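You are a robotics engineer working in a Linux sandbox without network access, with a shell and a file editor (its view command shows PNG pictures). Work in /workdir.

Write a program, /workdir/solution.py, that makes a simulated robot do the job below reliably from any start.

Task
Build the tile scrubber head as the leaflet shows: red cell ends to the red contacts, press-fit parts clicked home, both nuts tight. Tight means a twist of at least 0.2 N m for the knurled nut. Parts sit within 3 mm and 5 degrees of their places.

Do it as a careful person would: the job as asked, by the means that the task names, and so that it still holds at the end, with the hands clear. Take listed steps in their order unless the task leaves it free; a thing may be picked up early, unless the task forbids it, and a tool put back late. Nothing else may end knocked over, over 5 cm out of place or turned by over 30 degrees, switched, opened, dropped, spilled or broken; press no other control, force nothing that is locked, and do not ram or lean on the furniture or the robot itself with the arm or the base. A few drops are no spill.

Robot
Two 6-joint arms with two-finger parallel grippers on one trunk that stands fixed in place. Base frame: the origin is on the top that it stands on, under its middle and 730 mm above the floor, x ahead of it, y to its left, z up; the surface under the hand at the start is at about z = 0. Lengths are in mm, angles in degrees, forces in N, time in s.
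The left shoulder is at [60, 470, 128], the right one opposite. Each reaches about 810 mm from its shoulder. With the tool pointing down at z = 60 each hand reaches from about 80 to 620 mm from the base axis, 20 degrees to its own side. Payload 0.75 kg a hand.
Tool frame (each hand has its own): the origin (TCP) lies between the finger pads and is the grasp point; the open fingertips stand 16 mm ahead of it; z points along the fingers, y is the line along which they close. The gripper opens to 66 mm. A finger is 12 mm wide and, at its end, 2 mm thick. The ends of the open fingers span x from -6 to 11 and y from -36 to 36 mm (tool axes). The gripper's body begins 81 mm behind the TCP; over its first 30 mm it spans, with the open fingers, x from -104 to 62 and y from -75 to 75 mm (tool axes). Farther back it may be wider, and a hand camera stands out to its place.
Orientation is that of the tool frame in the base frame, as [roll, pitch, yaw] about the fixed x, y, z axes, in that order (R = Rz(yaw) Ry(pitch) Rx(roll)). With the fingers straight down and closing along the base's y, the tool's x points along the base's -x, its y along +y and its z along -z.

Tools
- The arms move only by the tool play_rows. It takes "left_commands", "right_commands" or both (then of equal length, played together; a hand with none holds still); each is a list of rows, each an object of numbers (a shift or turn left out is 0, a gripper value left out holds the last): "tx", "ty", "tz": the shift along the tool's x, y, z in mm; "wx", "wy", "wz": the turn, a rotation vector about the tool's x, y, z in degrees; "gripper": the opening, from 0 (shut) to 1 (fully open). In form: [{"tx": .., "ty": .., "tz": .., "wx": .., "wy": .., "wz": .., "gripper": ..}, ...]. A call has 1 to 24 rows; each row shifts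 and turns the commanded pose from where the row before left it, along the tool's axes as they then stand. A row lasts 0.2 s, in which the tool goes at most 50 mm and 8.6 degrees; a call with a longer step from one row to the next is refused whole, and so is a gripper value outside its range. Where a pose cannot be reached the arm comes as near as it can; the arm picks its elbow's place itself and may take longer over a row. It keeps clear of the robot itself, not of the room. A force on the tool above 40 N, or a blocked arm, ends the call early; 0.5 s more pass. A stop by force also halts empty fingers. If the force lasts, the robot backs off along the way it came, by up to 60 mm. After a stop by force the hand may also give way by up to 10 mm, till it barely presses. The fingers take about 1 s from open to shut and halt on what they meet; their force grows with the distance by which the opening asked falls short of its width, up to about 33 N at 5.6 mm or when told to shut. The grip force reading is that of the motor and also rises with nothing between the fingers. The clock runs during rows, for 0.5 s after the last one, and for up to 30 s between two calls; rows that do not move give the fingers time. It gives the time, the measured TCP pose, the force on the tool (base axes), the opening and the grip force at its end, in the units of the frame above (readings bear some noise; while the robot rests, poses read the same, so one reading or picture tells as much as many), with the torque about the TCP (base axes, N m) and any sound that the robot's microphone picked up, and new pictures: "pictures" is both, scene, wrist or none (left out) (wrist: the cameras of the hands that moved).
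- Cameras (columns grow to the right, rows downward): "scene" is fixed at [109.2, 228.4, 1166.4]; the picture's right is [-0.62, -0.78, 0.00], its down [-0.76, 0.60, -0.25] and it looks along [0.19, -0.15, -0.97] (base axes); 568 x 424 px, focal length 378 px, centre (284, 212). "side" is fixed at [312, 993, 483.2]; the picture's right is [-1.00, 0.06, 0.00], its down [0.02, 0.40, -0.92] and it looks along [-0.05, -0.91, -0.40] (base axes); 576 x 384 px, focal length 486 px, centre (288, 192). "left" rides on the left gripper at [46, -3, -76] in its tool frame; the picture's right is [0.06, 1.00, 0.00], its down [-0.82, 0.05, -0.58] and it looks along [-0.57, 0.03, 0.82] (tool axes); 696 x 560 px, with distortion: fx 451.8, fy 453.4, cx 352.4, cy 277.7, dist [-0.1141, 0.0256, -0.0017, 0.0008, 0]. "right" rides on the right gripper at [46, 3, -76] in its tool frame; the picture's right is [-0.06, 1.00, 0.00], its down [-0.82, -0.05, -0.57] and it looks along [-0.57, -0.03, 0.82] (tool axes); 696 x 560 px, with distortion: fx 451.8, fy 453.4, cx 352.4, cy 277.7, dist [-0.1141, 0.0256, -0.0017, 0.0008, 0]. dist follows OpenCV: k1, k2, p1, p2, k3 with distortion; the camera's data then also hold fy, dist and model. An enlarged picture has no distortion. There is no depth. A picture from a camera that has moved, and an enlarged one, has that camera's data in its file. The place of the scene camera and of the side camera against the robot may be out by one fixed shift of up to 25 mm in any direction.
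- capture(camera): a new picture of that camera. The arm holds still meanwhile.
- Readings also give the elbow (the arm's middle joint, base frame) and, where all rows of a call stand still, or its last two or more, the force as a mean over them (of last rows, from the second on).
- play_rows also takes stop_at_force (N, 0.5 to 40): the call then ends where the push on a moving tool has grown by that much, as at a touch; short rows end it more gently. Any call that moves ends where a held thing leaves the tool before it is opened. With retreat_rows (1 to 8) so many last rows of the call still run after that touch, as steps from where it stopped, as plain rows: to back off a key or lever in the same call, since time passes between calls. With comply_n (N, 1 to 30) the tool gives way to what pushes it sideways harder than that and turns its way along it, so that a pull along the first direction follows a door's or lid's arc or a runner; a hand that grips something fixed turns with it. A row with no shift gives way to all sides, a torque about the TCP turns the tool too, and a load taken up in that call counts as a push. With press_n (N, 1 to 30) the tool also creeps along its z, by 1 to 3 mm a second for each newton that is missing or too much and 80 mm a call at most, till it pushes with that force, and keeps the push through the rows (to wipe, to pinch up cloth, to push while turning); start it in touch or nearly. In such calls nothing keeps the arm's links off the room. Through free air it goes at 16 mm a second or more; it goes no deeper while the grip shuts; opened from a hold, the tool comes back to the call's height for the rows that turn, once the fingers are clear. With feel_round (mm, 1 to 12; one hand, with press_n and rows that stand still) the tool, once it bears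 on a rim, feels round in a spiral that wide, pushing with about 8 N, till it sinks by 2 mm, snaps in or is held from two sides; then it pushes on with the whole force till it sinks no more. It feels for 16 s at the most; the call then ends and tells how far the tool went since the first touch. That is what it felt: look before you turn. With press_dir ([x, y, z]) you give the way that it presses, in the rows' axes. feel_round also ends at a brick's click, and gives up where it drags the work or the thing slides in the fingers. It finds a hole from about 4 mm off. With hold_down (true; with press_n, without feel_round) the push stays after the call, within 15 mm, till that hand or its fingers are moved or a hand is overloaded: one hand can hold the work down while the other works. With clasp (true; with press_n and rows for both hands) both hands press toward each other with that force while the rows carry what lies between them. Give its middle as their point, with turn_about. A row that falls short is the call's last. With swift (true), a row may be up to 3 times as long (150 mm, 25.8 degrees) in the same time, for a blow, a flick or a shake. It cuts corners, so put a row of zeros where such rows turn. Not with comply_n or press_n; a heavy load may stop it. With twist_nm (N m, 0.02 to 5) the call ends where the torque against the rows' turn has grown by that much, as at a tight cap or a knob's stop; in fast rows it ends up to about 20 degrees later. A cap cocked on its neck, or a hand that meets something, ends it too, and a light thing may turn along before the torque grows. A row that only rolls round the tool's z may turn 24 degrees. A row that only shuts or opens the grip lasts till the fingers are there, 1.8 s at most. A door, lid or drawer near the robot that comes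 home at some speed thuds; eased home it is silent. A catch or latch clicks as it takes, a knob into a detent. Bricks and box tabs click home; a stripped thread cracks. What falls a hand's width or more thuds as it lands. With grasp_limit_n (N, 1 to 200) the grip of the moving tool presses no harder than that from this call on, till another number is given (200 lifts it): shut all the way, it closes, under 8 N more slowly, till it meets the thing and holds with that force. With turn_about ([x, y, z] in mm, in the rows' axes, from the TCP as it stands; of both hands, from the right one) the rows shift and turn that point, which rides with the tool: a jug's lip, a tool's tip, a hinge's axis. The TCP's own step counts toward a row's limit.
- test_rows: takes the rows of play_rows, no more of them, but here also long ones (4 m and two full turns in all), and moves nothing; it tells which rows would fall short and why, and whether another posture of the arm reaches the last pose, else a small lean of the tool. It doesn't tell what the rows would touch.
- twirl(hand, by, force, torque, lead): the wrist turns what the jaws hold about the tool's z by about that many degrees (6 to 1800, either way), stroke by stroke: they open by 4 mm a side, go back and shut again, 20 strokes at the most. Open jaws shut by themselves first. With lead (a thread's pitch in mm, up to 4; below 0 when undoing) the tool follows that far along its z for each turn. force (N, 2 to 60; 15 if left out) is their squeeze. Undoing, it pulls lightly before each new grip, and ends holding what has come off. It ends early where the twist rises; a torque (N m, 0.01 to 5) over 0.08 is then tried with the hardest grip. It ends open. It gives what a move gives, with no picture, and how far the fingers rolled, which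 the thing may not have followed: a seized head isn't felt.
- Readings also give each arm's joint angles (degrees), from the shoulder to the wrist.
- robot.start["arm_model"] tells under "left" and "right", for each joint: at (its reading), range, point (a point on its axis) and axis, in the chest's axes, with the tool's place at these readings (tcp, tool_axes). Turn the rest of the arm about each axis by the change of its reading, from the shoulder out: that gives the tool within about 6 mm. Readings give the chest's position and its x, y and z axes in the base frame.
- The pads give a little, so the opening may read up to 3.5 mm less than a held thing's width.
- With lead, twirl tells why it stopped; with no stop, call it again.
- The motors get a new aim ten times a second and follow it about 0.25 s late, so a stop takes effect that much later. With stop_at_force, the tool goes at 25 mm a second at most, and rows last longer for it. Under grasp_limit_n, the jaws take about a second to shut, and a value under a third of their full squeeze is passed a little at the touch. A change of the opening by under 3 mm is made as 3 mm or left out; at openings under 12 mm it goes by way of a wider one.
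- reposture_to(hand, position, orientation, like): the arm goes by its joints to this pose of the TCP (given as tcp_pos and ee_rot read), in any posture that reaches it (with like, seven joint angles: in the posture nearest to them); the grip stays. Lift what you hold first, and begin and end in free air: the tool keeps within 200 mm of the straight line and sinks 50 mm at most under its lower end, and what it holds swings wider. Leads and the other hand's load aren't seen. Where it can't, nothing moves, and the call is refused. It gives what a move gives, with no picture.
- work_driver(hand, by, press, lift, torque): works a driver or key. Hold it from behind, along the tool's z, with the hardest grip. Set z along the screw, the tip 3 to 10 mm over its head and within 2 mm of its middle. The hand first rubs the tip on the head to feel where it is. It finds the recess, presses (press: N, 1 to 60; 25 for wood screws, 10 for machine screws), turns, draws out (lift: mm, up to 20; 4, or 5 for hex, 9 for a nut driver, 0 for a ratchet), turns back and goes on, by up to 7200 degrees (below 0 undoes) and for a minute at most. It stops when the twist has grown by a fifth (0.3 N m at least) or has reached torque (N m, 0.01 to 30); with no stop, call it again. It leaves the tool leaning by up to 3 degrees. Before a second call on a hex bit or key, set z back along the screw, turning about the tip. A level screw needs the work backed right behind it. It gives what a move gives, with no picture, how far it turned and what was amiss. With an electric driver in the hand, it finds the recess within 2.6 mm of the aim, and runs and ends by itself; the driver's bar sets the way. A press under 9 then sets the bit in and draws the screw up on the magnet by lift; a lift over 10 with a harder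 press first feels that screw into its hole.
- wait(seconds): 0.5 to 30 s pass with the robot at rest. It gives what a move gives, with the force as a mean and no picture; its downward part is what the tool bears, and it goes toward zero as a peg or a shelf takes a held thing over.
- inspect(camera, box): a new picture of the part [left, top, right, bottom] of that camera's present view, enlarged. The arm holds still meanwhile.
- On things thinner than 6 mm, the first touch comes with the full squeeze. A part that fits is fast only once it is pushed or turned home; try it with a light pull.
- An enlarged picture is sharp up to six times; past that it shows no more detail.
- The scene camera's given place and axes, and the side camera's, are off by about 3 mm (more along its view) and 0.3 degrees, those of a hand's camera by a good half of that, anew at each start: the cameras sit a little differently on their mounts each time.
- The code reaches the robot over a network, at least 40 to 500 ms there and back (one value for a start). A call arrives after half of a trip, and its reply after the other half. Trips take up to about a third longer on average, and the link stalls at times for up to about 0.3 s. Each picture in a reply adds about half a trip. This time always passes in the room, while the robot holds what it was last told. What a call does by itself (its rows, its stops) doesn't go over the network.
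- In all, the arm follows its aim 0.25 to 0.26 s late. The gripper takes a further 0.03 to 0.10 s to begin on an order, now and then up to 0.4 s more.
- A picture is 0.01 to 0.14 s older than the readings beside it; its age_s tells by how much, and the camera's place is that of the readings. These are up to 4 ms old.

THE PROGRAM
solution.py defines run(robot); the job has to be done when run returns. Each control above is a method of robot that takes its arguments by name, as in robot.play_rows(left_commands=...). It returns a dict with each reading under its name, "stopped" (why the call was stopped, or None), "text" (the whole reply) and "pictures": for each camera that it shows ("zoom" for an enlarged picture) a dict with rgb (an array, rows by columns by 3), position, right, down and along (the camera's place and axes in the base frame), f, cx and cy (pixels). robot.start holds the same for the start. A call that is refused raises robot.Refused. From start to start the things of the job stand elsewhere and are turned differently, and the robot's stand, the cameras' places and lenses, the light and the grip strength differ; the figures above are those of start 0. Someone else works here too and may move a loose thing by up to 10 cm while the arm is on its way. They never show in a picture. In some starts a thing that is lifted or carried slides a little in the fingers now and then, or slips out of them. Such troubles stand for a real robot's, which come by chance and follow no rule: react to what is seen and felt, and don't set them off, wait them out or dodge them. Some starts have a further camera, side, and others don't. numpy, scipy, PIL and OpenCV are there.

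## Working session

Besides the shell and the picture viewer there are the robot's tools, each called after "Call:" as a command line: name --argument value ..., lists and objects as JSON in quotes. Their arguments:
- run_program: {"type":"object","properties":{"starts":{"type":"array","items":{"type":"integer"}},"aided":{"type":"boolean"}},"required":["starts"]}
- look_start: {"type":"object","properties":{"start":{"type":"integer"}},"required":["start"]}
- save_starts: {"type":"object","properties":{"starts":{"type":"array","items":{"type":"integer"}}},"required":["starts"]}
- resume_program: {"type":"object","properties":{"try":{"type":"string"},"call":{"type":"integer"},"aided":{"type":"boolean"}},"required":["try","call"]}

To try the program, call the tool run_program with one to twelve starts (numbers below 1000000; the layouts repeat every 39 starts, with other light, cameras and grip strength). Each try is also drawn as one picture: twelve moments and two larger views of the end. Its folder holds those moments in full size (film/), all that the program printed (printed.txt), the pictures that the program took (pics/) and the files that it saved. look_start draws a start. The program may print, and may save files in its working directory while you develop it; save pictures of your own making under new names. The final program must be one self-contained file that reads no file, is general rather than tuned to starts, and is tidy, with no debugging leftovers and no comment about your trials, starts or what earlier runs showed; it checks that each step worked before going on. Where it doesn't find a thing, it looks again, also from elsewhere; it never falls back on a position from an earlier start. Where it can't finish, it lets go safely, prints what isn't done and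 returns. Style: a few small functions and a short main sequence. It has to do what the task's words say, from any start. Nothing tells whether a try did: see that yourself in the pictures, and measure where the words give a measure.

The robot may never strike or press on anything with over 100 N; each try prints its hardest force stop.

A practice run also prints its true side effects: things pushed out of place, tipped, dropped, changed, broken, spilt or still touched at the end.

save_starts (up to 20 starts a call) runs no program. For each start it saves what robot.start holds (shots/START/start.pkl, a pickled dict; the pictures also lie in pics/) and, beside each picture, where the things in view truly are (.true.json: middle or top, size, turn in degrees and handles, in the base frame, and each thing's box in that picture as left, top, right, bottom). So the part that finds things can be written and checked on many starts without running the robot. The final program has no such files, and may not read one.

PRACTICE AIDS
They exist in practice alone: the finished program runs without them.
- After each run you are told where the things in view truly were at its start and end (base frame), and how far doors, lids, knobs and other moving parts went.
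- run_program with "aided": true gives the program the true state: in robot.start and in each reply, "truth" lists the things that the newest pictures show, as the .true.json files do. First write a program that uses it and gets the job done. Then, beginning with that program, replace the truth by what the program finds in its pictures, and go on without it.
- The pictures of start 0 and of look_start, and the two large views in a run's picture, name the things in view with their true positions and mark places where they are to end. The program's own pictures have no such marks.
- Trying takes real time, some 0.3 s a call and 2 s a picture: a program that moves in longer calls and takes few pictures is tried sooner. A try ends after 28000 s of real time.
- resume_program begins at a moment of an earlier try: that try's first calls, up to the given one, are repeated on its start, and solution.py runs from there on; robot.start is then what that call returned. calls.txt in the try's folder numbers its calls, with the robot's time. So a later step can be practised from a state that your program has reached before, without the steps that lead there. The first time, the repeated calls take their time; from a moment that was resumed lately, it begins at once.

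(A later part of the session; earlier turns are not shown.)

```bash
cd /workdir && cat src/h_bench.py
```

```text
# ---------------------------------------------------------------- the bench: what is where

def blocks(*boxes):
    shape = Shape()
    for corners in boxes:
        shape.solid(corners)
    return shape


BOARD = blocks(box((-160, 168.5), (-449, 449), (TABLE, 0)), *(box((k * 74, k * 85), (-103, 103), (0, 10)) for k in (-1, 1)),
               *(box((-58, 58), (k * 121, k * 131), (0, 10)) for k in (-1, 1)),
               *(box((-134, -110), (k * 60 - 34, k * 60 + 34), (0, 4.1)) for k in (-1, 1)))
BOARD.line((-150, 449.5, 0), (160, 449.5, 0)).line((-150, -449.5, 0), (160, -449.5, 0))
LEAFLET = blocks(box((168, 360), (-222, 222), [TABLE]) + box((253, 360), (-222, 222), [133]) + box([360], (-222, 222), [320]))
CLOTH = box((185, 360), (335, 530), (TABLE, 8))
FENCES = blocks(CLOTH, box((285, 360), (-700, 700), (TABLE, 900)), box((-520, 360), (-700, -603), (TABLE, 900)))
SURROUNDS = blocks(CLOTH, box((215, 330), (-700, 700), (TABLE, 0)), box((-400, 330), (-700, -598), (TABLE, 0)),
                   box((-400, 330), (602, 700), (TABLE - 1, TABLE)))
BOARD_POINTS = np.array(box(range(-150, 160, 20), range(-440, 450, 20), [0.0]))
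BENCH_POINTS = np.array(box(range(-310, 211, 20), range(-600, 601, 20), [5.0]))
KIN = [[PLATE], [RING], [DISC], [LOCK], [DRIVE], [CELL], [IDLER], [MODULE], [MOTOR], [NUT, FUSE, PINION]]  # alike in colour
OUTLOOKS = np.array([(0, 0, 0), (-100, 520, 0), (80, 500, 0), (90, 260, 0), (-150, 260, 0), (-200, 0, 0), (120, -20, 0), (-150, -260, 0),
                     (90, -260, 0), (80, -480, 0), (-100, -500, 0)], float)
STILL = np.zeros((6, 6))
SEEN = 0.42  # the share of its edges from which on a part counts as seen


def variance(shift, angle):
    return np.linalg.inv(firmness(shift, angle))


class Part:
    def __init__(self, kind, pose):
        self.kind, self.pose = kind, pose

    @property
    def middle(self):
        return apply(self.pose, self.kind.middle)

    @property
    def in_housing(self):
        return (np.abs(self.middle[:2]) < (73, 120)).all()


def pieces(parts):
    return [(part.kind.rough, part.pose) for part in parts]


def realigned(view, pose, shift):
    """The pose, swung about the camera till it has moved by that many pixels."""
    eye, swing = view.pose[:3, 3], turn(np.degrees(view.pose[:3, :3] @ [-shift[1], shift[0], 0] / view.focal[0]))
    return frame(eye + swing @ (pose[:3, 3] - eye), swing @ pose[:3, :3])


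def enlarged(robot, scene, points, fineness=1.4):
    """One picture of the part of the scene around these points, pieced together from enlargements."""
    zoom = min(6.0, fineness / scene.scale_at(points.mean(axis=0)))
    pixels = np.clip(scene.pixels(points), 0, scene.size - 1)
    low, high, tile = np.floor(pixels.min(axis=0)), pixels.max(axis=0) + 1, np.floor(scene.size / zoom)
    canvas = np.zeros((*np.ceil((high - low) * zoom).astype(int)[::-1], 3), np.uint8)
    centre = (scene.centre + 0.5 - low) * zoom
    for cell in np.unique((pixels - low) // (tile - 2), axis=0):
        corner = np.minimum(low + cell * (tile - 2), scene.size - tile)
        piece = robot.inspect(camera="scene", box=[*map(int, corner), *map(int, corner + tile)])["pictures"]["zoom"]
        k = zoom * scene.focal[0] / piece["f"]
        shift = centre - k * np.array([piece["cx"], piece["cy"]]) + 0.5 * (k - 1)
        cv2.warpAffine(piece["rgb"], np.c_[k * np.eye(2), shift], canvas.shape[1::-1], canvas, borderMode=cv2.BORDER_TRANSPARENT)
    return dict(rgb=canvas, f=zoom * scene.focal[0], cx=centre[0], cy=centre[1])


def rough_housing(scene):
    """The housing's place in the base frame: where its teal rim covers the least red."""
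    places = np.array(box(range(220, 580, 5), range(-300, 300, 5), [-TABLE]))
    rim = np.array(box((-71, 71), range(-110, 111, 20), [RIM]) + box(range(-60, 61, 20), (-118, 118), [RIM]))
    return frame(places[sum(scene.tones_at(places + point)[:, 1] for point in rim).argmin()])


def leaflet_place(view):
    """Where the leaflet stands behind the board: the lightest stretch of its width."""
    places = np.arange(-450, 451, 5)
    lightness = view.tones_at(np.array([[(x, y, 0) for x in range(174, 200)] for y in places]))[..., 0].max(axis=1)
    return frame((0, places[42 + np.convolve(lightness, np.ones(85), "valid").argmax()], 0))


def red_ends(view):
    """For each cell holder, the side (along y) of its red contact."""
    contacts = np.array([[[(x + dx, y + end * 35.2, DECK + 16.6) for dx in range(-5, 6)] for end in (-1, 1)] for x, y in CRADLES])
    return 2 * view.tones_at(contacts)[..., 1].mean(axis=2).argmax(axis=1) - 1


def identify(view, kinds, wanted, floor, around, ignored, phantoms):
    """Those of the wanted parts (kinds alike in colour) that a view shows; a look that proved false before counts for less."""
    spots, on_table = [], lambda point: -310 < point[0] < 210 and abs(point[1]) < 600
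    for kind in filter(wanted.count, kinds):
        for fit in locate(view, kind, floor, on_table, around, ignored, len(wanted) + 3):
            middle = apply(fit.pose, kind.middle)
            fit.merit -= 0.3 * (fit.score < SEEN) + 0.4 * sum(part.kind is kind and norm(part.middle - middle) < 25 for part in phantoms)
            spot = next((spot for place, spot in spots if norm(place[:2] - middle[:2]) < 1.2 * min(kind.radius, 45)), None)
            if spot is None:
                spots.append((middle, {kind: fit}))
            else:
                spot.setdefault(kind, fit)
    merits = np.array([[spot[kind].merit if kind in spot else 0 for _, spot in spots] for kind in wanted])
    pairs = zip(*linear_sum_assignment(np.maximum(merits, 0.7), maximize=True))
    return [Part(wanted[row], spots[column][1][wanted[row]].pose) for row, column in pairs if merits[row, column] > 0.7]


def heading_to(arm, point):
    """The turn about the vertical that points from the arm's shoulder to a point."""
    return rz(math.degrees(math.atan2(*(point + arm.origin - shoulder(arm.hand))[1::-1])))


class Bench:
    """The arms, the housing with what is fitted to it, and the loose parts."""

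    def __init__(self, robot):
        self.seats, self.loose, self.phantoms, self.sounds, self.tones = [], [], [], [], {}
        self.robot, self.arms = robot, [Arm(robot, hand, self.sounds) for hand in SIDE]
        self.busy = self.origin = self.leaflet = self.scene = self.scene_pose = self.first_tones = None
        self.last_setback = np.zeros(3)

    @property
    def fitted(self):
        return [seat.part for seat in self.seats if seat.part]

    def assembly(self, without=None):
        return Group([(HOUSING, np.eye(4)), POLE_SOCKET, *((part.kind.core, part.pose) for part in self.fitted if part is not without)])

    def floor(self, parts=None):
        """What a loose part can lie on, or all that is fixed together with these parts."""
        parts = [part for part in self.loose if part.kind is PLATE] if parts is None else parts
        return Terrain([(BOARD, np.eye(4)), *self.assembly().pieces, *pieces(parts)])

    def grounds(self, without=None):
        """For each arm, all that it has to clear."""
        common = Terrain([(FENCES, np.eye(4)), self.leaflet], self.floor([part for part in self.loose if part is not without]))
        grounds = {}
        for arm in self.arms:
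            at = shoulder(arm.hand)[:2]
            robot = Shape().turned([(42, 0, 0), (42, 900, 0)]).turned([(100, 0, 0), (100, 22, 0), (70, 22, 0), (70, 175, 0)], at)
            robot.solid(box((-200, 100), (arm.side * 110, arm.side * 700), (0, 600)))
            grounds[arm] = Ground(Terrain([(robot, frame(-self.origin))], common))
        return grounds

    def use(self, arm):
        """Parks the other arm, or both. A stop upsets the aims of both arms, so after one both start afresh from there."""
        astray = any(each.astray for each in self.arms)
        if self.busy and (astray or self.busy is not arm):
            self.busy.travel(self.grounds()[self.busy].roomy, PARK, look=False)
        for each in self.arms * astray:
            each.reposture(PARK)
        self.busy = arm

    # -- the scene camera

    def scene_view(self, points):
        return View(enlarged(self.robot, self.scene, points), self.scene_pose, board=self.tones.get("scene"))

    def find_housing(self):
        """Sets the world's origin at the housing and lists its seats; gives a view of the whole bench."""
        picture = self.robot.capture(camera="scene")["pictures"]["scene"]
        self.scene_pose = inv(rough_housing(View(picture))) @ camera_pose(picture)
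        self.scene = View(picture, self.scene_pose)
        view = self.scene_view(BENCH_POINTS)
        starts = [frame(view.on_plane(view.pixels(np.zeros(3)) + shift, 0)[0]) for _, shift in best_shifts(view, HOUSING, np.eye(4), 60, 3, 3)]
        stiffness = firmness(25, (0.3, 0.3, 3))
        fit = max((refine(view, HOUSING, start, start, stiffness, (6, 4, 3, 2, 2, 2)) for start in starts), key=lambda fit: fit.score)
        if fit.score < 0.35:
            raise Setback("the housing is not to be seen")
        both = Group([(HOUSING, np.eye(4)), (BOARD, np.eye(4))])
        self.scene_pose = view.pose = inv(refine(view, both, fit.pose, fit.pose, stiffness, (12, 8, 6, 4, 3, 2, 2)).pose) @ view.pose
        self.origin = np.r_[(camera_pose(picture) @ inv(view.pose))[:2, 3], -TABLE]
        for arm in self.arms:
            arm.origin = self.origin
        self.first_tones, view.board = view.coarse(), self.tones.setdefault("scene", view.commonest_tone(BOARD_POINTS))
        self.leaflet, self.seats = (LEAFLET, leaflet_place(view)), leaflet_steps(red_ends(view))
        return view

    def survey(self):
        """Parks the arms and finds anew all loose parts, but for those known to lie in the housing."""
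        self.use(None)
        view, place = self.scene_view(BENCH_POINTS) if self.seats else self.find_housing(), np.eye(4)
        fit = refine(view, self.assembly(), place, place, firmness((2.5, 2.5, 0.1), (0.02, 0.02, 0.5)), (8, 6, 4, 3, 2, 2))
        if fit.score > 0.35:
            self.scene_pose = view.pose = inv(fit.pose) @ view.pose
        stand = Shape().turned([(125, 0, 0), (125, 70, 0)])
        stands = [(stand, frame(shoulder(hand) * (1, 1, 0) - self.origin)) for hand in SIDE]
        changed = cv2.resize(cv2.dilate(np.uint8(norm(view.coarse() - self.first_tones) > 0.25), np.ones((3, 3))), view.size) > 0
        self.loose = [part for part in self.loose if part.in_housing]
        self.spot_parts(view, KIN, 10 * UP, view.covered([*stands, (SURROUNDS, place), self.leaflet]) | view.covered([(HOUSING, place)]) & ~changed)

    def watch(self, arm):
        """Learns where the arm truly is from its load in the scene camera's picture, which tells little of heights."""
        kind, pose = arm.load.kind, arm.tool() @ arm.hold
        view = self.scene_view(apply(pose, 1.15 * kind.corners))
        view.screens = [(Shape().turned([(50, -400, 0), (50, 0, 0)]), arm.tool(), 0)]
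        stiffness = np.linalg.inv(arm.doubt(pose) + variance(0.3, 0.2)) + firmness((99, 99, 0.05), (0.05, 0.05, 99))
        starts = [pose, *(realigned(view, pose, shift) for _, shift in best_shifts(view, kind.shape, pose, 12, 2, 2))]
        fit = max((refine(view, kind.shape, start, pose, stiffness, (5, 3, 2, 2)) for start in starts), key=lambda fit: fit.evidence)
        if fit.score < 0.25:
            raise Setback("the scene camera does not show the part in the hand")
        arm.learn(Fit(pose, information=fit.information), fit.pose, STILL)

    def missing(self, kinds):
        have = collections.Counter(part.kind for part in self.loose + self.fitted)
        return list((collections.Counter(seat.kind for seat in self.seats if seat.kind in kinds) - have).elements())

    def spot_parts(self, view, groups, around, ignored):
        """Adds those missing parts of these groups that the view shows outside the ignored pixels."""
        for kinds in filter(self.missing, groups):
            floor, tray = self.floor(), PLATE.rough if "grey" in kinds[0].colours else BUSHES
            taken = view.covered((tray if part.kind is PLATE else part.kind.rough, part.pose) for part in self.loose + self.fitted)
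            for part in identify(view, kinds, self.missing(kinds), floor, around, ignored | taken, self.phantoms):
                flat = resting(part.kind, part.pose, floor)
                if flat is None:
                    part.pose = grounded(view, part.kind, part.pose[None], floor)[0]
                else:
                    flat, level = posed(part.kind, part.middle, flat[None, :3, :3]), apply(flat, part.kind.corners)[:, 2].min()
                    part.pose = grounded(view, part.kind, flat, level=level)[0]
                self.loose.append(part)

    # -- the hands' cameras

    def hand_view(self, arm):
        view = View(arm.picture(), arm.tool() @ arm.mount, arm.fingers(), self.tones.get(arm.hand))
        if arm.load:
            view.screens.append((arm.load.kind.rough, arm.tool() @ arm.hold, 2.5))
        return view

    def register(self, arm, view, without=None):
        """Learns where the arm truly is from the assembly in its picture; False if that is not to be seen."""
        assembly, place = self.assembly(without), np.eye(4)
        stiffness = np.linalg.inv(arm.doubt(place))
        fit = refine(view, assembly, place, place, stiffness, (10, 6, 4, 3, 2))
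        for reach, yaws in [(24, [0]), (72, [0])] + [(140, range(-12, 13, 3))] * (arm.hand not in self.tones):
            if fit.score < 0.55 or reach == 24:
                places = [(score, realigned(view, turned, shift)) for turned in (frame(rotation=rz(yaw)) for yaw in yaws)
                          for score, shift in best_shifts(view, assembly, turned, reach, 4, 3)]
                starts = [pose for _, pose in sorted(places, key=lambda place: -place[0])[:2 + len(yaws)]]
                fits = [refine(view, assembly, start, place, stiffness, reaches) for start in starts for reaches in ((16, 12, 8, 8, 5, 3, 2), (6, 4, 3, 2))]
                fit = max([fit, *fits], key=lambda fit: fit.evidence - 3 * gap(place, fit.pose) @ stiffness @ gap(place, fit.pose))
        if fit.score < 0.4 or fit.evidence < 15:
            return False
        before = arm.tool()
        arm.learn(fit, place, STILL)
        view.move(arm.tool() @ inv(before))
        return True

    def calibrate(self, arm):
        """Shows the housing to a hand's camera from several sides."""
        self.use(arm)
        ground, seen = self.grounds()[arm], 0
        for x, y, tilt, lean, spin in ((-50, 70, 15, 0, 0), (-10, 60, 15, 20, 70), (-50, 40, 15, -20, -70), (-70, 90, 10, 0, 20)):
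            point = np.array([x, -arm.side * y, 170])
            arm.travel(ground.roomy, arm.solve(frame(point, heading_to(arm, point) @ rx(lean) @ ry(180 - tilt) @ rz(spin))), OPEN)
            view = self.hand_view(arm)
            if self.register(arm, view):
                self.tones.setdefault(arm.hand, view.commonest_tone(BOARD_POINTS))
                seen += 1
            if seen == 3:
                return
        if not seen:
            raise Setback(f"the {arm.hand} hand does not see the housing")

    def overlook(self, point, distance):
        """Points a hand's camera at a place from that far above, or as near to it as a hand can get; gives the arm."""
        options = []
        for (arm, ground), share in itertools.product(self.grounds().items(), (1, 0.8, 0.5)):
            cameras = [frame(share * point, heading_to(arm, share * point) @ ry(180 - tilt) @ rz(90)) for tilt in range(-10, 50, 5)]
            tools = np.array(cameras) @ frame(-distance * UP) @ inv(arm.mount)
            costs = posture_costs(arm, tools) + 5 * tools[:, 2, :3] @ arm.mount[:3, 2] + 99 * (arm.margin(ground.roomy, tools, OPEN) < 20)
            options.append((costs.min() + (arm is not self.busy) + 60 * (1 - share), arm, ground, tools[costs.argmin()]))
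        cost, arm, ground, tool = min(options, key=lambda option: option[0])
        if cost > 70:
            raise Setback("no hand can look at the place")
        self.use(arm)
        arm.travel(ground.roomy, arm.solve(tool), OPEN)
        return arm

    def find(self, kind):
        """Sees to it that the loose parts of this kind are known, if need be by looking all over the bench."""
        kinds = next(kinds for kinds in KIN if kind in kinds)
        if self.busy and (kind is PLATE or self.missing([kind])):
            self.survey()
        for point in [self.last_setback, *OUTLOOKS]:
            if self.missing([kind]):
                view = self.hand_view(self.overlook(point, 280))
                self.loose = [part for part in self.loose if not (part.kind in kinds and view.shows(part.middle[None], 110)[0])]
                self.spot_parts(view, [kinds], apply(view.pose, 280 * UP), False)
        if not any(part.kind is kind for part in self.loose):
            raise Setback("the part is nowhere to be seen")

    def sight(self, arm, part, thorough):
        """Measures a loose part anew with a hand's camera; False if it is not there."""
        kind, view = part.kind, self.hand_view(arm)
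        others = [other for other in self.loose if other is not part]
        floor, like = self.floor([other for other in others if other.kind is PLATE]), view.likeness(kind.colours)
        if part.in_housing:
            self.register(arm, view)
            view.screens.append((self.assembly(), np.eye(4), -0.3))
        fits = [track(view, kind, like, part.pose[None], 12 if thorough else 6, firmness(3, 3))]
        seen = lambda fit: fit.score > SEEN - 0.09 * (fit.merit > 1.05) and fit.merit > 0.75 * thorough
        best = lambda: max(fits, key=lambda fit: fit.merit + seen(fit))
        if thorough:
            fits.append(recognise(view, kind, like, part.middle, floor))
        if thorough and best().score < 0.55:
            fits.append(recognise(view, kind, like, part.middle, floor, track))
        if thorough and (best().merit < 1 or not seen(best())):
            kindred = [other for other in others + self.fitted if any(kind in kinds and other.kind in kinds for kinds in KIN)]
            fits += locate(view, kind, floor, lambda point: norm(point - part.middle) < 130, part.middle, view.covered(pieces(kindred)))
        if not seen(best()):
            return False
        part.pose = best().pose
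        flat = None if part.in_housing else resting(kind, part.pose, floor)
        if flat is not None:
            spread = variance((10, 10, 0.4), (0.3, 0.3, 10))
            part.pose = arm.learn(refine(view, kind.shape, part.pose, flat, np.linalg.inv(arm.doubt(flat) + spread), (3, 2)), flat, spread)
        return True
```

```bash
cd /workdir && head -c 29000 src/i_work.py
```

```text
# ---------------------------------------------------------------- taking a part

def turned_spread(rotation, shift, angle):
    """Covariance for standard deviations that are given along turned axes."""
    axes = np.kron(np.eye(2), rotation[:3, :3])
    return axes @ variance(shift, angle) @ axes.T


def standing_off(arm, tool, ground):
    """A pose from which the hand's camera overlooks the place of a grip."""
    tools = np.array([shifted(tool, up * UP - back * tool[:3, 2]) for up, back in ((25, 45), (50, 15), (10, 45), (42, 0), (30, 0), (16, 20))])
    sights = unit(np.array([apply(inv(each @ arm.mount) @ tool, TIP * UP) for each in tools]))
    costs = posture_costs(arm, tools).clip(0, 50) + np.arange(len(tools)) + 60 * (headroom(ground.roomy, tools, BODY_POINTS) < 6)
    return tools[np.argmin(costs + 300 * np.maximum(0, 0.91 - sights[:, 2]))]


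def approach(bench, part, route):
    """Brings a hand over a loose part and measures it; gives the arm, the grip's pose and its width."""
    cost, arm, tool, width = route.pick(part.pose)
    for loyalty in (3, 100):
        planned = np.isfinite(cost)
        if planned:
            bench.use(arm)
            ground = bench.grounds()[arm]
            arm.travel(ground.roomy, arm.solve(standing_off(arm, tool, ground)), OPEN)
        else:
            arm = bench.overlook(part.middle, 190)
        if not bench.sight(arm, part, thorough=True):
            bench.phantoms.append(part)
            bench.loose.remove(part)
            raise Setback("the part is not where it was seen")
        cost, arm, tool, width = route.pick(part.pose, (arm, tool), loyalty)
        if planned and arm is bench.busy and np.isfinite(cost):
            return arm, tool, width
    raise Setback("no hand can take the part where it lies")


def housing_moved(bench, arm):
    """Whether the hand's picture fails to show the housing in its nest."""
    tool, known = arm.tool(), (arm.errors, arm.spread)
    moved = not bench.register(arm, bench.hand_view(arm)) or norm(gap(tool, arm.tool())[:3]) > 5
    arm.errors, arm.spread = known
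    return moved


def lift(bench, arm):
    """Lifts the part in the hand. It is left where it was if it does not come, or if it is a press fit and brings the housing along."""
    kind, low = arm.load.kind, arm.tool()
    wedged = any(norm(apply(low @ arm.hold - seat.pose, kind.middle)) < 11 for seat in bench.seats if seat.clicks and seat.kind is kind)
    try:
        arm.let_go(None, 24)
    finally:
        rise = (arm.tool() - low)[2, 3]
        if arm.load and (rise < 7 or wedged and housing_moved(bench, arm)):
            arm.dip(max(rise, 0), 0)
            arm.let_go(arm.width + 7, 25)
            raise Setback("the part is stuck")


def squared(kind, hold):
    """A part's pose in the tool after the pads have turned it square to them."""
    across, pinch = hold[1, :3], frame((PAD, 0, TIP - 5))
    square = unit(across * (np.abs(across) == np.abs(across).max() if kind.boxy else (1, 1, 0)))
    return pinch @ frame(rotation=turn(np.degrees(np.cross(hold[:3, :3] @ square, (0, 1, 0))))) @ inv(pinch) @ hold


def pick(bench, part, route):
    """Takes a loose part; gives the arm that holds it."""
    arm, tool, width = approach(bench, part, route)
    route.seat.past_grips.append(tool)
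    before, opening = part.pose, min(width + 22, OPEN)
    rise = np.clip(apply(before, part.kind.corners)[:, 2].max() + 3 - apply(tool, (PAD, 0, TIP))[2], 9, 24)
    rise = np.clip(4 - headroom(route.grounds[arm].roomy, tool, FINGER_POINTS, opening), rise, 45)
    arm.travel(bench.grounds()[arm].roomy, arm.solve(shifted(tool, rise * UP)), opening)
    if not bench.sight(arm, part, thorough=False):
        raise Setback("the part has moved")
    tool = matched(part.kind, part.pose, before) @ inv(before) @ tool
    arm.set_fingers(width + 10)
    arm.settle(shifted(tool, rise * UP), (3.5, 3, 20))
    arm.follow(arm.line(tool, 8))
    arm.settle(tool, (2.2, 2.2, 1.7))
    arm.set_fingers(0)
    if not width - 4.5 < arm.width < width + 7:
        raise Setback("the fingers missed the part")
    hold, meant = (squared(part.kind, inv(pose) @ part.pose) for pose in (arm.tool(), tool))
    arm.load, arm.source, arm.hold = part, arm.tool(), shifted(hold, (0, meant[1, 3] - hold[1, 3], 0))
    bench.loose.remove(part)
    lift(bench, arm)
    check_way_round(arm, bench.hand_view(arm))
    if part.kind in (FUSE, MODULE) and arm.width > width + 0.3:
        put_back(bench, arm)
        raise Setback("the part sat askew in the fingers")
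    return arm


def clearer(fit, other):
    """Whether a fit is clearly more like the picture than another."""
    return fit.evidence > 1.2 * max(other.evidence, 0) + 4


def check_hold(arm, view, doubt, screens=()):
    """Measures how the part sits in the fingers; doubt is about how far (mm) it may have slid. It swings most readily about the pinch."""
    kind, tool = arm.load.kind, arm.tool()
    view.screens = arm.fingers() + list(screens)
    pose, pinch = tool @ arm.hold, tool @ frame((PAD, 0, TIP - 6))
    swung = np.array([pinch @ frame(rotation=ry(angle)) @ inv(pinch) @ pose for angle in sorted(range(-48, 49, 6), key=abs)])
    swing = gap(pose, swung[1]) / 2
    spread = turned_spread(tool, (1, 0.4, 1), (1, 1.5, 1.5)) + np.outer(swing, swing)
    starts = [shifted(pose, aside * view.pose[:3, 1]) for aside in (0, -1.1, 1.1, -2.2, 2.2) if abs(aside) < 1.6 * doubt]
    fit = max((polish(view, kind, start, np.linalg.inv(spread * doubt ** 2)) for start in starts),
              key=lambda fit: fit.evidence - 0.5 * norm(gap(pose, fit.pose)[:3]))
    if fit.score < 0.5 or kind.radius < 40:
        wider = search(view, kind, view.likeness(kind.colours), swung, 8.0, np.linalg.inv(turned_spread(tool, (3, 1, 3), (2, 6, 4))), 5)
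        wider.evidence -= 6 * abs(apply(wider.pose - pose, kind.middle) @ tool[:3, 1])
        fit = wider if clearer(wider, fit) else fit
    if fit.score > 0.3:
        arm.hold = inv(tool) @ matched(kind, fit.pose, pose)
    return fit


def check_way_round(arm, view):
    """Measures the hold on a part just taken, and turns it end for end if that is clearly more like the picture."""
    kind, fit = arm.load.kind, check_hold(arm, view, 1.5)
    if len(kind.rests) > 1:
        other = polish(view, kind, kind.flipped(arm.tool() @ arm.hold, arm.width), firmness(1, 2))
        if clearer(other, fit):
            arm.hold = inv(arm.tool()) @ other.pose


def set_down(bench, arm, placing):
    """Lays the part in the hand down at this pose."""
    part = arm.load
    arm.travel(bench.grounds()[arm].roomy, arm.solve(shifted(placing, 12 * UP) @ inv(arm.hold)))
    check_hold(arm, bench.hand_view(arm), 0.7)
    arm.follow(arm.line(shifted(placing, -2 * UP) @ inv(arm.hold), 3), push=3, free=False)
    part.pose = placing
    bench.loose.append(part)
    arm.let_go(arm.width + 14, 20)


def put_back(bench, arm):
    """Lays the part in the hand down where it was taken, however it has slid since."""
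    placing, corners = arm.source @ arm.hold, arm.load.kind.corners
    overhang = apply(arm.load.pose, corners)[:, 2].min() - apply(placing, corners)[:, 2].min()
    set_down(bench, arm, shifted(placing, max(overhang, 0) * UP))


def free_spots(bench, part):
    """Places for the part on the table before the board, with room round them and not too near the trunk."""
    size, others = part.kind.radius, [other for other in bench.loose if other is not part]
    spots = np.array(box([min(-212, -170 - size)], range(-240, 241, 15), [TABLE]))
    room = np.min([norm(spots - other.middle) - other.kind.radius for other in others] + [np.full(len(spots), 999)], axis=0)
    wanted = np.outer((-1, 1), max(60, 1.45 * size) + np.array([0, 100])).reshape(-1, 1) - bench.origin[1]
    return spots[np.unique(np.argmin(500 * (room < size + 20) + 1.5 * np.maximum(0, 90 - room) + np.abs(spots[:, 1] - wanted), axis=1))]


# ---------------------------------------------------------------- seating a part

def measure(bench, arm, placing):
    """How far the part in the hand is from a placing in the assembly, from fresh pictures. The plate blinds the hand's camera."""
    view, kind = bench.hand_view(arm), arm.load.kind
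    if kind is not PLATE:
        bench.register(arm, view)
    check_hold(arm, view, 0.7, [(bench.assembly(), np.eye(4), -0.3)])
    if kind is PLATE:
        bench.watch(arm)
    pose = arm.tool() @ arm.hold
    if norm(gap(pose, matched(kind, placing, pose))[3:]) > 11:
        raise Setback("the part has swung in the fingers")
    return apply(pose - placing, kind.middle)


def line_up(bench, arm, seat, mouth):
    """Holds the part so that a dip of the arm brings it into the mouth of its seat; gives its height over the mouth."""
    kind, foot = seat.kind, frame(seat.kind.middle * (seat.kind is CELL))
    arm.travel(bench.grounds()[arm].roomy, arm.raised(arm.solve(mouth @ inv(arm.hold)), 12))
    for attempt in range(8):
        height = measure(bench, arm, mouth)[2]
        landing = arm.tool(arm.raised(arm.joints, -height)) @ arm.hold
        miss = gap(landing @ foot, matched(kind, mouth, landing) @ foot)
        askew = math.radians(0.45 * kind.radius * abs(miss[5]) + min(0.4 * kind.radius, 14) * norm(miss[3:5]))
        if norm(miss[:2]) + askew < seat.play + 0.15 * attempt and -1.5 < height < 14:
            return height
        hover = arm.tool(arm.raised(arm.solve(mouth @ inv(arm.hold)), 5))
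        arm.stroke(hover, (arm.hold @ foot)[:3, 3], min(1.3, 40 / kind.radius), look=True)
    raise Setback("the part does not come to rest over its seat")


def wiggle(arm, placing, radius, push):
    """Leads the part round a small circle about a nearby placing while the arm pushes down."""
    goal = placing @ inv(arm.hold)
    circuit = [shifted(goal, radius * np.array([math.cos(angle), math.sin(angle), 0])) for angle in np.arange(9) * math.pi / 3]
    arm.follow(arm.solve(np.array([*circuit, goal])), push=push, free=False, look=True)


def entered(arm, seat, miss):
    """Whether a part that is this far from the mouth of its seat has found its way in. A press fit stops soon after."""
    if seat.clicks and seat.kind is not MOTOR:
        return arm.clicked or miss[2] < -1.5 or norm(miss[:2]) < seat.play
    return miss[2] < -3 and (norm(miss[:2]) < 1.3 or miss[2] < max(2 - seat.depth, -7.5))


def enter(bench, arm, seat, placing):
    """Brings the part in the hand into the mouth of its seat; gives how far it is from the seat."""
    mouth, way = shifted(placing, seat.depth * UP), min(seat.depth, 8)
    for radius in (1.2, 1.8, 2.4):
        arm.dip(line_up(bench, arm, seat, mouth) + way, 2)
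        first = miss = measure(bench, arm, mouth)
        if not entered(arm, seat, miss):
            wiggle(arm, shifted(mouth, -way * UP), radius, 2)
            miss = measure(bench, arm, mouth)
        if entered(arm, seat, miss) or miss[2] < min(first[2] - 1.2, -3.5):
            return miss + seat.depth * UP
        arm.let_go(None, 12)
    raise Setback("the part does not go into its seat")


def slide_home(bench, arm, seat, placing, miss):
    """Slides the part down its seat as far as a light push takes it. Of a cell, the higher end counts."""
    lying, enough = seat.kind is CELL, seat.slack - 1
    height_of = lambda miss: miss[2] + lying * seat.kind.radius * abs((arm.tool() @ arm.hold)[2, 2])
    height = height_of(miss)
    for _ in range(math.ceil(height / 10) + 1):
        if height > enough and not arm.clicked:
            goal = shifted(placing, max(height - 12, -1) * UP)
            arm.follow(arm.line(goal @ inv(arm.hold), 4), push=4, free=False, look=True)
            last, height = height, height_of(measure(bench, arm, placing))
            if height > max(last - 2, enough) and not arm.clicked:
                wiggle(arm, goal, 1.2, 6)
                height = height_of(measure(bench, arm, placing))
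    if height > seat.slack:
        raise Setback("the part does not go down its seat")


def seen_at(bench, arm, seat, heights):
    """The part that the hand's picture shows at about one of these heights over its seat; None if it shows what the part would hide."""
    view, kind, rest, place = bench.hand_view(arm), seat.kind, bench.assembly(seat.part), np.eye(4)
    poses, shown = [shifted(seat.pose, height * UP) for height in heights], []
    view.screens += [(kind.rough, pose, 2.0) for pose in (poses[0], poses[-1])]
    bench.register(arm, view, seat.part)
    view.screens = [*arm.fingers(), (rest, place, -0.3)]
    across, stiffness = unit(np.cross(UP, seat.pose[:3, 3] - view.pose[:3, 3])), firmness((0.6, 0.6, 1.5), (2, 2, 1))
    reaches = np.maximum(view.scale_at(seat.pose[:3, 3]) * np.array([1.5, 1]), 2.5)
    starts = [shifted(pose, aside * across) for pose in poses for aside in (-1.4, 0, 1.4)]
    fits = sorted((refine(view, kind.rough, start, start, stiffness, reaches) for start in starts), key=lambda fit: -fit.evidence)
    fit = max((polish(view, kind, fit.pose, stiffness) for fit in fits[:3]), key=lambda fit: fit.evidence)
    for screens in ([], [(kind.rough, fit.pose, 0)]):
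        view.screens = arm.fingers() + screens
        shown.append(max(refine(view, rest, place, place, firmness(0.3, 0.1), (2,)).evidence, 0))
    return Part(kind, matched(kind, fit.pose, seat.pose)) if fit.score > 0.35 and fit.evidence > shown[0] - shown[1] else None


def confirm(bench, arm, seat):
    """Looks whether a part sits in the seat, as deep as a light push takes it; one that is stuck on the way counts as loose."""
    part = seen_at(bench, arm, seat, np.arange(-THREAD * (seat.kind is NUT), seat.depth + 2, 2))
    if part:
        miss = gap(seat.pose, part.pose)
        bench.loose = [other for other in bench.loose if norm(other.middle - part.middle) > 12]
        if miss[2] < seat.slack and norm(miss[3:]) < 4.5:
            seat.part = part if seat.clicks or seat.kind is NUT else Part(seat.kind, seat.pose)
        else:
            bench.loose.append(part)


def insert(bench, arm, seat, placing):
    """Brings the part in the hand to its seat, presses it if the fingers have room to, lets go and checks that it stays there."""
    part, seat.tried = arm.load, True
    bench.sounds.clear()
    try:
        slide_home(bench, arm, seat, placing, enter(bench, arm, seat, placing))
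        if seat.clicks and seat.kind is not MOTOR:
            arm.press(9, 15, 21, 27, 33, 39)
            miss = np.zeros(3) if arm.clicked else measure(bench, arm, placing)
            if norm(miss[:2]) > 3.5 or miss[2] < -2.5:
                raise Setback("the part has skidded off its seat")
    except Setback:
        if not arm.clicked:
            raise
    if arm.clicked:
        part.pose, seat.part = seat.pose, part
    else:
        part.pose = arm.tool() @ arm.hold
        bench.loose.append(part)
    arm.let_go(arm.width + 7, 25)
    if not seat.part:
        confirm(bench, arm, seat)
    if not seat.part:
        raise Setback("the part did not stay in its seat")


def bring(bench, seat):
    """Takes a part of the seat's kind, sets it down and takes it anew till it is held the right way, and seats it."""
    arm = bench.busy if bench.busy and bench.busy.load else None
    if not arm:
        bench.find(seat.kind)
    part = arm.load if arm else min((part for part in bench.loose if part.kind is seat.kind), key=lambda part: norm(part.middle - seat.pose[:3, 3]))
    route, seat.tried = Route(seat, bench.grounds(part), free_spots(bench, part)), seat.tried or part.in_housing
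    for _ in range(6):
        arm = arm if arm and arm.load else pick(bench, part, route)
        placing, final = route.place(arm)
        if final:
            return insert(bench, arm, seat, placing)
        set_down(bench, arm, placing)
    raise Setback("the part could not be turned the right way up")


def upright(arm, tip, bend):
    """The most upright pose with the fingertips at this point in which the elbow is bent by at least so many degrees."""
    leaning = lambda tilt: frame(tip, heading_to(arm, tip) @ ry(180 - tilt)) @ frame(-TIP * UP)
    return leaning(np.interp(bend, arm.solve(np.array([*map(leaning, range(40))]))[:, 2], range(40)))


def tamp(bench, seat):
    """Pushes a press fit home with the fingertips; on the motor they straddle the shaft. After two failures it is to be fitted anew."""
    shaft = 11 * (seat.kind is MOTOR)
    top = np.r_[seat.part.middle[:2], apply(seat.part.pose, seat.kind.corners)[:, 2].max() - shaft]
    arm = max(bench.arms, key=lambda arm: tilt_of(upright(arm, top, 50)) + 8 * (arm is bench.busy))
    over = shifted(upright(arm, top, 50) @ frame((-6, 0, 0)), 7 * UP)
    bench.use(arm)
    arm.travel(bench.grounds()[arm].roomy, arm.raised(arm.solve(over), 12), shaft)
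    bench.register(arm, bench.hand_view(arm))
    arm.settle(over, (1.8, 1.8, 4))
    arm.dip(apply(arm.tool() - over, TIP * UP)[2] + 9, 2, look=False)
    arm.press(9, 15, 21, 27, 33, 39, 45, 22, 33, 40, 47)
    arm.press(20, 20, 20, steady=True)
    arm.press(24, 70)
    arm.let_go(None, 24)
    if not arm.clicked:
        bench.loose.append(seat.part)
        seat.part, seat.tried, seat.tamps = None, seat.tamps % 2 == 0, seat.tamps + 1
        raise Setback("the part does not click home")
    seat.part.pose = seat.pose


# ---------------------------------------------------------------- screwing a nut down

TURN, PITCH, ASTRIDE = 180, 1.0, 43  # degrees of one stroke; millimetres for each full turn; opening between strokes


def nut_height(seat):
    """How high the nut was over the plate when last seen."""
    return (seat.part.pose - seat.pose)[2, 3] + THREAD


def home_in(bench, arm, nut):
    """Learns where the arm truly is from a nut on its stud, for the bare plate round it tells little."""
    view = bench.hand_view(arm)
    fit = search(view, NUT, view.likeness(NUT.colours), nut.pose[None], 15, firmness((6, 6, 1), 1), 3)
    if fit.score > 0.5:
        arm.spread = arm.spread + np.diag(JOLT ** 2)
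        arm.learn(fit, matched(NUT, nut.pose, fit.pose), variance((0.3, 0.3, 1), 10))


def sight_nut(bench, arm, seat):
    """Measures the nut anew; False if it is not to be seen. It can go missing only till it has caught the thread."""
    heights = np.arange(-1, nut_height(seat) + 2.5, 1.5) - THREAD
    part = seen_at(bench, arm, seat, heights)
    if not part:
        if nut_height(seat) > THREAD - 2.5:
            seat.part = None
            raise Setback("the nut is not on its stud")
        home_in(bench, arm, seat.part)
        part = seen_at(bench, arm, seat, heights)
    if part:
        seat.part.pose = frame(part.pose[:3, 3])
    return part is not None


def astride(arm, seat):
    """The pose from which the fingers round the nut begin a stroke."""
    over = upright(arm, apply(seat.part.pose, 9.1 * UP), 45)
    return over @ frame((5.6 + 0.4 * nut_height(seat)) * UP, rz(-TURN / 2)) @ frame((-3, 0, 0))


def wring(arm):
    """Turns the nut in short steps with the full grip, till it resists; gives the angle and the greatest twist (N m)."""
    arm.roll(0, 0, grasp_limit_n=FULL_GRIP)
    twists, turned = [0.0], 0
    while arm.width > 22 and turned < TURN - 10 and max(twists) < 0.38 and np.sum(np.greater(twists, 0.2)) < 5:
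        step = 20 if twists[-1] < 0.15 else 7
        arm.roll(step)
        twists, turned = [*twists, arm.twist], turned + step
    return turned, max(twists)


def tighten(bench, arm, seat):
    """Runs the nut down in quick, light strokes, and then wrings it till it resists a fresh grip at once."""
    to_go = min(nut_height(seat), THREAD)
    for _ in range(30):
        start = astride(arm, seat)
        arm.settle(start, (2.8, 2.8, 8))
        for limit in (1.5, 4):
            height = apply(arm.tool() - start, TIP * UP)[2]
            if height > limit:
                arm.dip(height, 0, look=False)
        if to_go > 1:
            arm.roll(TURN, 0, grasp_limit_n=12)
        turned, twist = (TURN, 0) if to_go > 1 else wring(arm)
        if arm.width < 22:
            raise Setback("the fingers slipped off the nut")
        if twist > 0.3 and turned < 65:
            return
        arm.roll(-turned, ASTRIDE, look=True)
        sight_nut(bench, arm, seat)
        to_go = min(to_go - PITCH * turned / 360, nut_height(seat))
    raise Setback("the nut does not get tight")


def screw_down(bench, seat):
    """Screws the nut tight and looks whether it is down on the plate."""
    arm = max(bench.arms, key=lambda arm: tilt_of(astride(arm, seat)) + 2 * (arm is bench.busy))
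    bench.use(arm)
    arm.travel(bench.grounds()[arm].roomy, arm.raised(arm.solve(astride(arm, seat)), 15), ASTRIDE)
    sight_nut(bench, arm, seat)
    tighten(bench, arm, seat)
    arm.let_go(ASTRIDE, 25)
    if not sight_nut(bench, arm, seat) or nut_height(seat) > 1.5:
        raise Setback("the nut is not seen to sit on the plate")
    seat.part.pose = shifted(seat.pose, -THREAD * UP)
```

```bash
cd /workdir && tail -c +29001 src/i_work.py; cat src/z_main.py
```

```text
# ---------------------------------------------------------------- the job

def fit_part(bench, seat):
    """Does one step of the leaflet."""
    inside = bench.missing([seat.kind]) or any(part.kind is seat.kind and part.in_housing for part in bench.loose)
    if not seat.tried:
        bench.sounds.clear()
    elif inside and not seat.part and not (bench.busy and bench.busy.load):
        confirm(bench, bench.overlook(seat.pose[:3, 3] + seat.depth * UP, 190), seat)
    if not seat.part:
        bring(bench, seat)
    if seat.clicks and not bench.arms[0].clicked:
        tamp(bench, seat)
    if seat.kind is NUT:
        screw_down(bench, seat)


def recover(bench, keep):
    """After a setback, lifts the busy hand clear. Unless it is to keep a part that it holds, it lets go and the bench is looked over anew."""
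    for arm in bench.arms:
        arm.spread, arm.astray = arm.spread + np.diag(JOLT ** 2), True
    arm = bench.busy
    if arm:
        bench.last_setback = arm.tool()[:3, 3] * (1, 1, 0)
        if arm.load:
            lift(bench, arm)
        else:
            arm.let_go(arm.width + 8, 45)
        bench.use(arm)
        if arm.load and keep:
            return
        if arm.load:
            put_back(bench, arm)
    bench.survey()


def withdraw(bench):
    """Parks both arms, with nothing in their hands."""
    if bench.busy and bench.busy.load:
        recover(bench, keep=False)
    bench.use(None)


def persist(bench, step, *details, tries=15):
    """Does a step, and after a setback tries it again; False if it never works."""
    for attempt in range(tries):
        try:
            if attempt:
                recover(bench, keep=attempt % 2)
            step(bench, *details)
            return True
        except (Setback, bench.robot.Refused, ValueError, IndexError, cv2.error) as trouble:
            print(f"Setback: {trouble}")
    return False


def run(robot):
    bench = Bench(robot)
    ready = persist(bench, Bench.survey) and all(persist(bench, Bench.calibrate, arm) for arm in bench.arms)
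    undone = list(itertools.dropwhile(lambda seat: ready and persist(bench, fit_part, seat), bench.seats))
    persist(bench, withdraw)
    if undone or not ready:
        print("Not done:", ", ".join(seat.kind.name for seat in undone) or "the whole job")
    else:
        print("All parts are fitted and both nuts are tight.")
```

```bash
cd /workdir && cat src/a_geom.py | head -130; cat src/c_view.py | head -120
```

```text
"""Builds the tile scrubber head with two soft arms, guided by model fits in the camera pictures."""
import collections
import functools
import itertools
import math
import re

import cv2
import numpy as np
from scipy.optimize import linear_sum_assignment
from scipy.spatial import ConvexHull, cKDTree
from scipy.spatial.transform import Rotation

# ---------------------------------------------------------------- poses and arm kinematics

UP = np.array([0.0, 0.0, 1.0])
SIDE = {"left": -1, "right": 1}
UPPER_ARM, ELBOW_OFFSET, FOREARM, WRIST_TO_TCP = 300.0, 60.0, 300.0, 200.0


def turn(vector):
    """Rotation matrix of a rotation vector in degrees."""
    return cv2.Rodrigues(np.radians(np.asarray(vector, float)))[0]


def turn_of(rotation):
    """Rotation vector, in degrees, of a rotation matrix."""
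    return Rotation.from_matrix(rotation[:3, :3]).as_rotvec(degrees=True)


def rx(angle):
    return turn([angle, 0, 0])


def ry(angle):
    return turn([0, angle, 0])


def rz(angle):
    return turn([0, 0, angle])


def frame(position=(0, 0, 0), rotation=np.eye(3)):
    pose = np.eye(4)
    pose[:3, :3], pose[:3, 3] = rotation, position
    return pose


def inv(pose):
    return frame(-pose[:3, :3].T @ pose[:3, 3], pose[:3, :3].T)


def apply(pose, points):
    return np.asarray(points, float) @ pose[:3, :3].T + pose[:3, 3]


def shifted(pose, shift):
    return frame(pose[:3, 3] + shift, pose[:3, :3])


def nudged(pose, step):
    """The pose after a shift and a turn about its own origin, both along the outer axes."""
    return frame(pose[:3, 3] + step[:3], turn(step[3:]) @ pose[:3, :3])


def gap(pose, goal):
    """The step that `nudged` needs to bring pose to goal."""
    return np.r_[goal[:3, 3] - pose[:3, 3], turn_of(goal[:3, :3] @ pose[:3, :3].T)]


def norm(vector):
    return np.sqrt(np.einsum("...i,...i", vector, vector))


def unit(vector):
    return vector / np.maximum(norm(vector), 1e-9)[..., None]


def tilt_of(pose):
    return math.degrees(math.acos(np.clip(pose[2, 2], -1, 1)))


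def shoulder(hand):
    return np.array([60.0, -470.0 * SIDE[hand], 128.0])


def forward(hand, joints):
    """Tool pose, and a point and the direction of each joint's axis."""
    side, rotation, point = SIDE[hand], np.eye(3), shoulder(hand)
    spin, bend = np.array([0.0, 0.0, side]), np.array([0.0, 1.0, 0.0])
    links = [(spin, (0, 0, 0)), (bend, (ELBOW_OFFSET, 0, UPPER_ARM)), (bend, (0, 0, FOREARM)),
             (spin, (0, 0, 0)), (bend, (0, 0, 0)), (spin, (0, 0, WRIST_TO_TCP))]
    points, axes = [], []
    for angle, (axis, link) in zip(joints, links):
        points.append(point)
        axes.append(rotation @ axis)
        rotation = rotation @ turn(axis * angle)
        point = point + rotation @ link
    return frame(point, rotation), np.array(points), np.array(axes)


def jacobian(hand, joints, point):
    """Shift (mm) and turn (degrees) of a point that rides with the tool, for one degree of each joint."""
    _, points, axes = forward(hand, joints)
    return np.vstack([np.radians(np.cross(axes, point - points)).T, axes.T])


def inverse(hand, poses):
    """Joint angles for tool poses, with the elbow up and the wrist bent down; out of reach, the arm is nearly stretched."""
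    side = SIDE[hand]
    x, y, z = np.moveaxis(poses[..., :3, 3] - WRIST_TO_TCP * poses[..., :3, 2] - shoulder(hand), -1, 0)
    upper, crank = math.hypot(UPPER_ARM, ELBOW_OFFSET), math.atan2(ELBOW_OFFSET, UPPER_ARM)
    cosine = (x * x + y * y + z * z - upper ** 2 - FOREARM ** 2) / (2 * upper * FOREARM)
    bend, heading = np.arccos(np.clip(cosine, -0.99, 0.99)), np.arctan2(y, x)
    lean = np.arctan2(np.hypot(x, y), z) - np.arctan2(FOREARM * np.sin(bend), upper + FOREARM * np.cos(bend)) - crank
    pitch = lean + bend + crank
    across = np.stack([-np.sin(heading), np.cos(heading), 0 * heading], -1)
    along = np.stack([np.cos(heading) * np.sin(pitch), np.sin(heading) * np.sin(pitch), np.cos(pitch)], -1)
    wrist = np.stack([np.cross(across, along), across, along], -2) @ poses[..., :3, :3]
    return np.degrees(np.stack([
        side * heading, lean, bend + crank, side * np.arctan2(wrist[..., 1, 2], wrist[..., 0, 2]),
        np.arccos(np.clip(wrist[..., 2, 2], -1, 1)), side * np.arctan2(wrist[..., 2, 1], -wrist[..., 2, 0])], -1))
# ---------------------------------------------------------------- pictures and model fits

TONES = np.array([[0.33, 0.33, 0.33], [1.3, -1.3, 0.0], [0.55, 0.55, -1.1]], np.float32)
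PALETTE = {  # lightness, redness and yellowness, against the board's
    "board": [(0, 0, 0), (-0.6, 0.02, 0.05), (-0.3, 0.2, 0.05)],
    "table": [(0.1, -0.1, -0.21), (-0.25, -0.09, -0.18), (-0.7, -0.07, -0.14)],
    "grey": [(0.1, -0.24, -0.42), (-0.1, -0.24, -0.42)],
    "dark": [(-0.35, -0.22, -0.39), (-0.7, -0.22, -0.39), (-1.2, -0.17, -0.3)],
    "white": [(0.15, -0.18, -0.3), (0.45, -0.19, -0.31), (0.5, -0.23, -0.4)],
    "yellow": [(0, 0.05, 0.55), (-0.1, 0.03, 1.0), (-0.7, 0.08, 0.55), (0.4, -0.05, 0.45)],
    "orange": [(-0.2, 0.54, 0.74), (-0.5, 0.62, 1.1), (0.1, 0.38, 0.4)],
    "red": [(-0.42, 1.09, 0.24), (0, 0.6, -0.05)],
    "green": [(-0.45, -1.1, -0.24), (-0.1, -0.8, -0.25)],
    "blue": [(-0.1, -0.65, -1.05), (0.3, -0.4, -0.75)],
    "teal": [(-0.2, -1.03, -0.76), (-0.8, -0.85, -0.6)],
}
TONE_STEP, TONE_CELLS = np.array([0.08, 0.025, 0.025], np.float32), (41, 121, 121)


@functools.cache
def colour_table():
    """The index of the nearest palette colour for each cell of tones."""
    names = np.array([index for index, tones in enumerate(PALETTE.values()) for _ in tones], np.uint8)
    cells, weights = np.moveaxis(np.indices(TONE_CELLS, np.int8), 0, -1), np.array([0.3, 1, 1])
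    tree = cKDTree(np.vstack(list(PALETTE.values())) * weights)
    return np.array([names[tree.query((layer - np.floor_divide(TONE_CELLS, 2)) * TONE_STEP * weights)[1]] for layer in cells])


class View:
    """One picture with its camera's pose, the board's tone in that camera, and what stands in the way."""

    def __init__(self, picture, pose=None, screens=(), board=None):
        self.rgb, self.screens, self.board = picture["rgb"], list(screens), board
        self.pose = camera_pose(picture) if pose is None else pose
        self.focal = np.array([picture["f"], picture.get("fy", picture["f"])])
        self.centre = np.array([picture["cx"], picture["cy"]]) - 0.5
        self.distortion = np.array(picture.get("dist", np.zeros(5)), float)
        self.size = np.array(self.rgb.shape[1::-1])
        self.tones = np.log(cv2.GaussianBlur(self.rgb.astype(np.float32), (0, 0), 0.9) + 14) @ TONES.T
        self.slopes = [cv2.Sobel(self.tones, cv2.CV_32F, x, 1 - x, scale=1 / 8) for x in (1, 0)]
        self.grain = float(np.median(norm(self.slopes[0][::4, ::4])))

    def move(self, correction):
        """Moves the camera, and the screens that ride with it."""
        self.pose = correction @ self.pose
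        self.screens = [(shape, correction @ pose, margin) for shape, pose, margin in self.screens]

    def blurred(self, stride, low, high):
        """The slopes between two corners, spread so far that a search with this stride misses no edge."""
        window = slice(low[1], high[1]), slice(low[0], high[0])
        return [cv2.GaussianBlur(slope[window], (0, 0), stride / 2) * math.sqrt(1 + stride / 2) for slope in self.slopes]

    def coarse(self):
        return cv2.resize(self.tones, self.size // 6, interpolation=cv2.INTER_AREA)

    def tones_at(self, points):
        x, y = np.moveaxis(np.clip(self.pixels(points).round(), 0, self.size - 1).astype(int), -1, 0)
        return self.tones[y, x]

    def commonest_tone(self, points):
        """The commonest warm tone at these points."""
        tones = self.tones_at(points[self.shows(points)])
        kin = (norm((tones[:, None] - tones)[..., 1:]) < 0.05) & (tones[:, 2] > 0.15)
        return np.median(tones[kin[kin.sum(axis=1).argmax()]], axis=0)

    def colours(self):
        """Each pixel's index in the palette."""
        return colour_table()[tuple(np.uint8(np.clip((self.tones[..., k] - self.board[k]) / TONE_STEP[k] + count / 2, 0, count - 1))
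                                    for k, count in enumerate(TONE_CELLS))]

    def sharp(self):
        """1 where a pixel lies on a clear edge."""
        return np.float32(np.hypot(*(norm(slope) for slope in self.slopes)) > 0.02 + 3 * self.grain)

    def likeness(self, colours):
        """Each pixel's value in a table of colours, -1 for other colours and 0 where the view is blocked."""
        return np.array([colours.get(name, -1) for name in PALETTE], np.float32)[self.colours] * ~self.covered(self.screens)

    def covered(self, pieces):
        """The pixels that these placed shapes take up."""
        mask = np.zeros(self.rgb.shape[:2], np.uint8)
        for shape, pose, *_ in pieces:
            for solid in shape.solids:
                fill(mask, self.pixels(apply(pose, solid)), 1)
        return mask > 0

    def colour_at(self, points, name):
        """How many more of these points are seen in this colour than in others."""
        x, y = self.pixels(points[self.shows(points)]).round().astype(int).T
        return np.where(self.colours[y, x] == list(PALETTE).index(name), 1, -1).sum()

    def pixels(self, points):
        local = apply(inv(self.pose), points)
        flat = local[..., :2] / np.maximum(local[..., 2:], 5.0)
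        x, y = flat[..., 0], flat[..., 1]
        k1, k2, p1, p2, _ = self.distortion
        square = np.minimum(x * x + y * y, 2.0)
        skew = np.stack([2 * p1 * x * y + p2 * (square + 2 * x * x), p1 * (square + 2 * y * y) + 2 * p2 * x * y], -1)
        return (flat * (1 + k1 * square + k2 * square ** 2)[..., None] + skew) * self.focal + self.centre

    def on_plane(self, pixels, z):
        """Where the rays through these pixels meet the level plane at height z."""
        flat = cv2.undistortPoints(((np.reshape(pixels, (-1, 1, 2)) - self.centre) / self.focal), np.eye(3), self.distortion)
        rays = np.c_[flat[:, 0], np.ones(len(flat))] @ self.pose[:3, :3].T
        return self.pose[:3, 3] + rays * ((z - self.pose[2, 3]) / np.minimum(rays[:, 2], -0.05))[:, None]

    def scale_at(self, point):
        """Pixels for one millimetre at this point."""
        return self.focal[0] / max((point - self.pose[:3, 3]) @ self.pose[:3, 2], 20.0)

    def shows(self, points, border=4):
        pixels = self.pixels(points)
        inside = ((pixels > border) & (pixels < self.size - 1 - border)).all(axis=1)
        for shape, pose, margin in self.screens:
            back = inv(pose)
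            inside[inside] = ~shape.hides(apply(back, self.pose[:3, 3]), apply(back, points[inside]), margin)
        return inside
```

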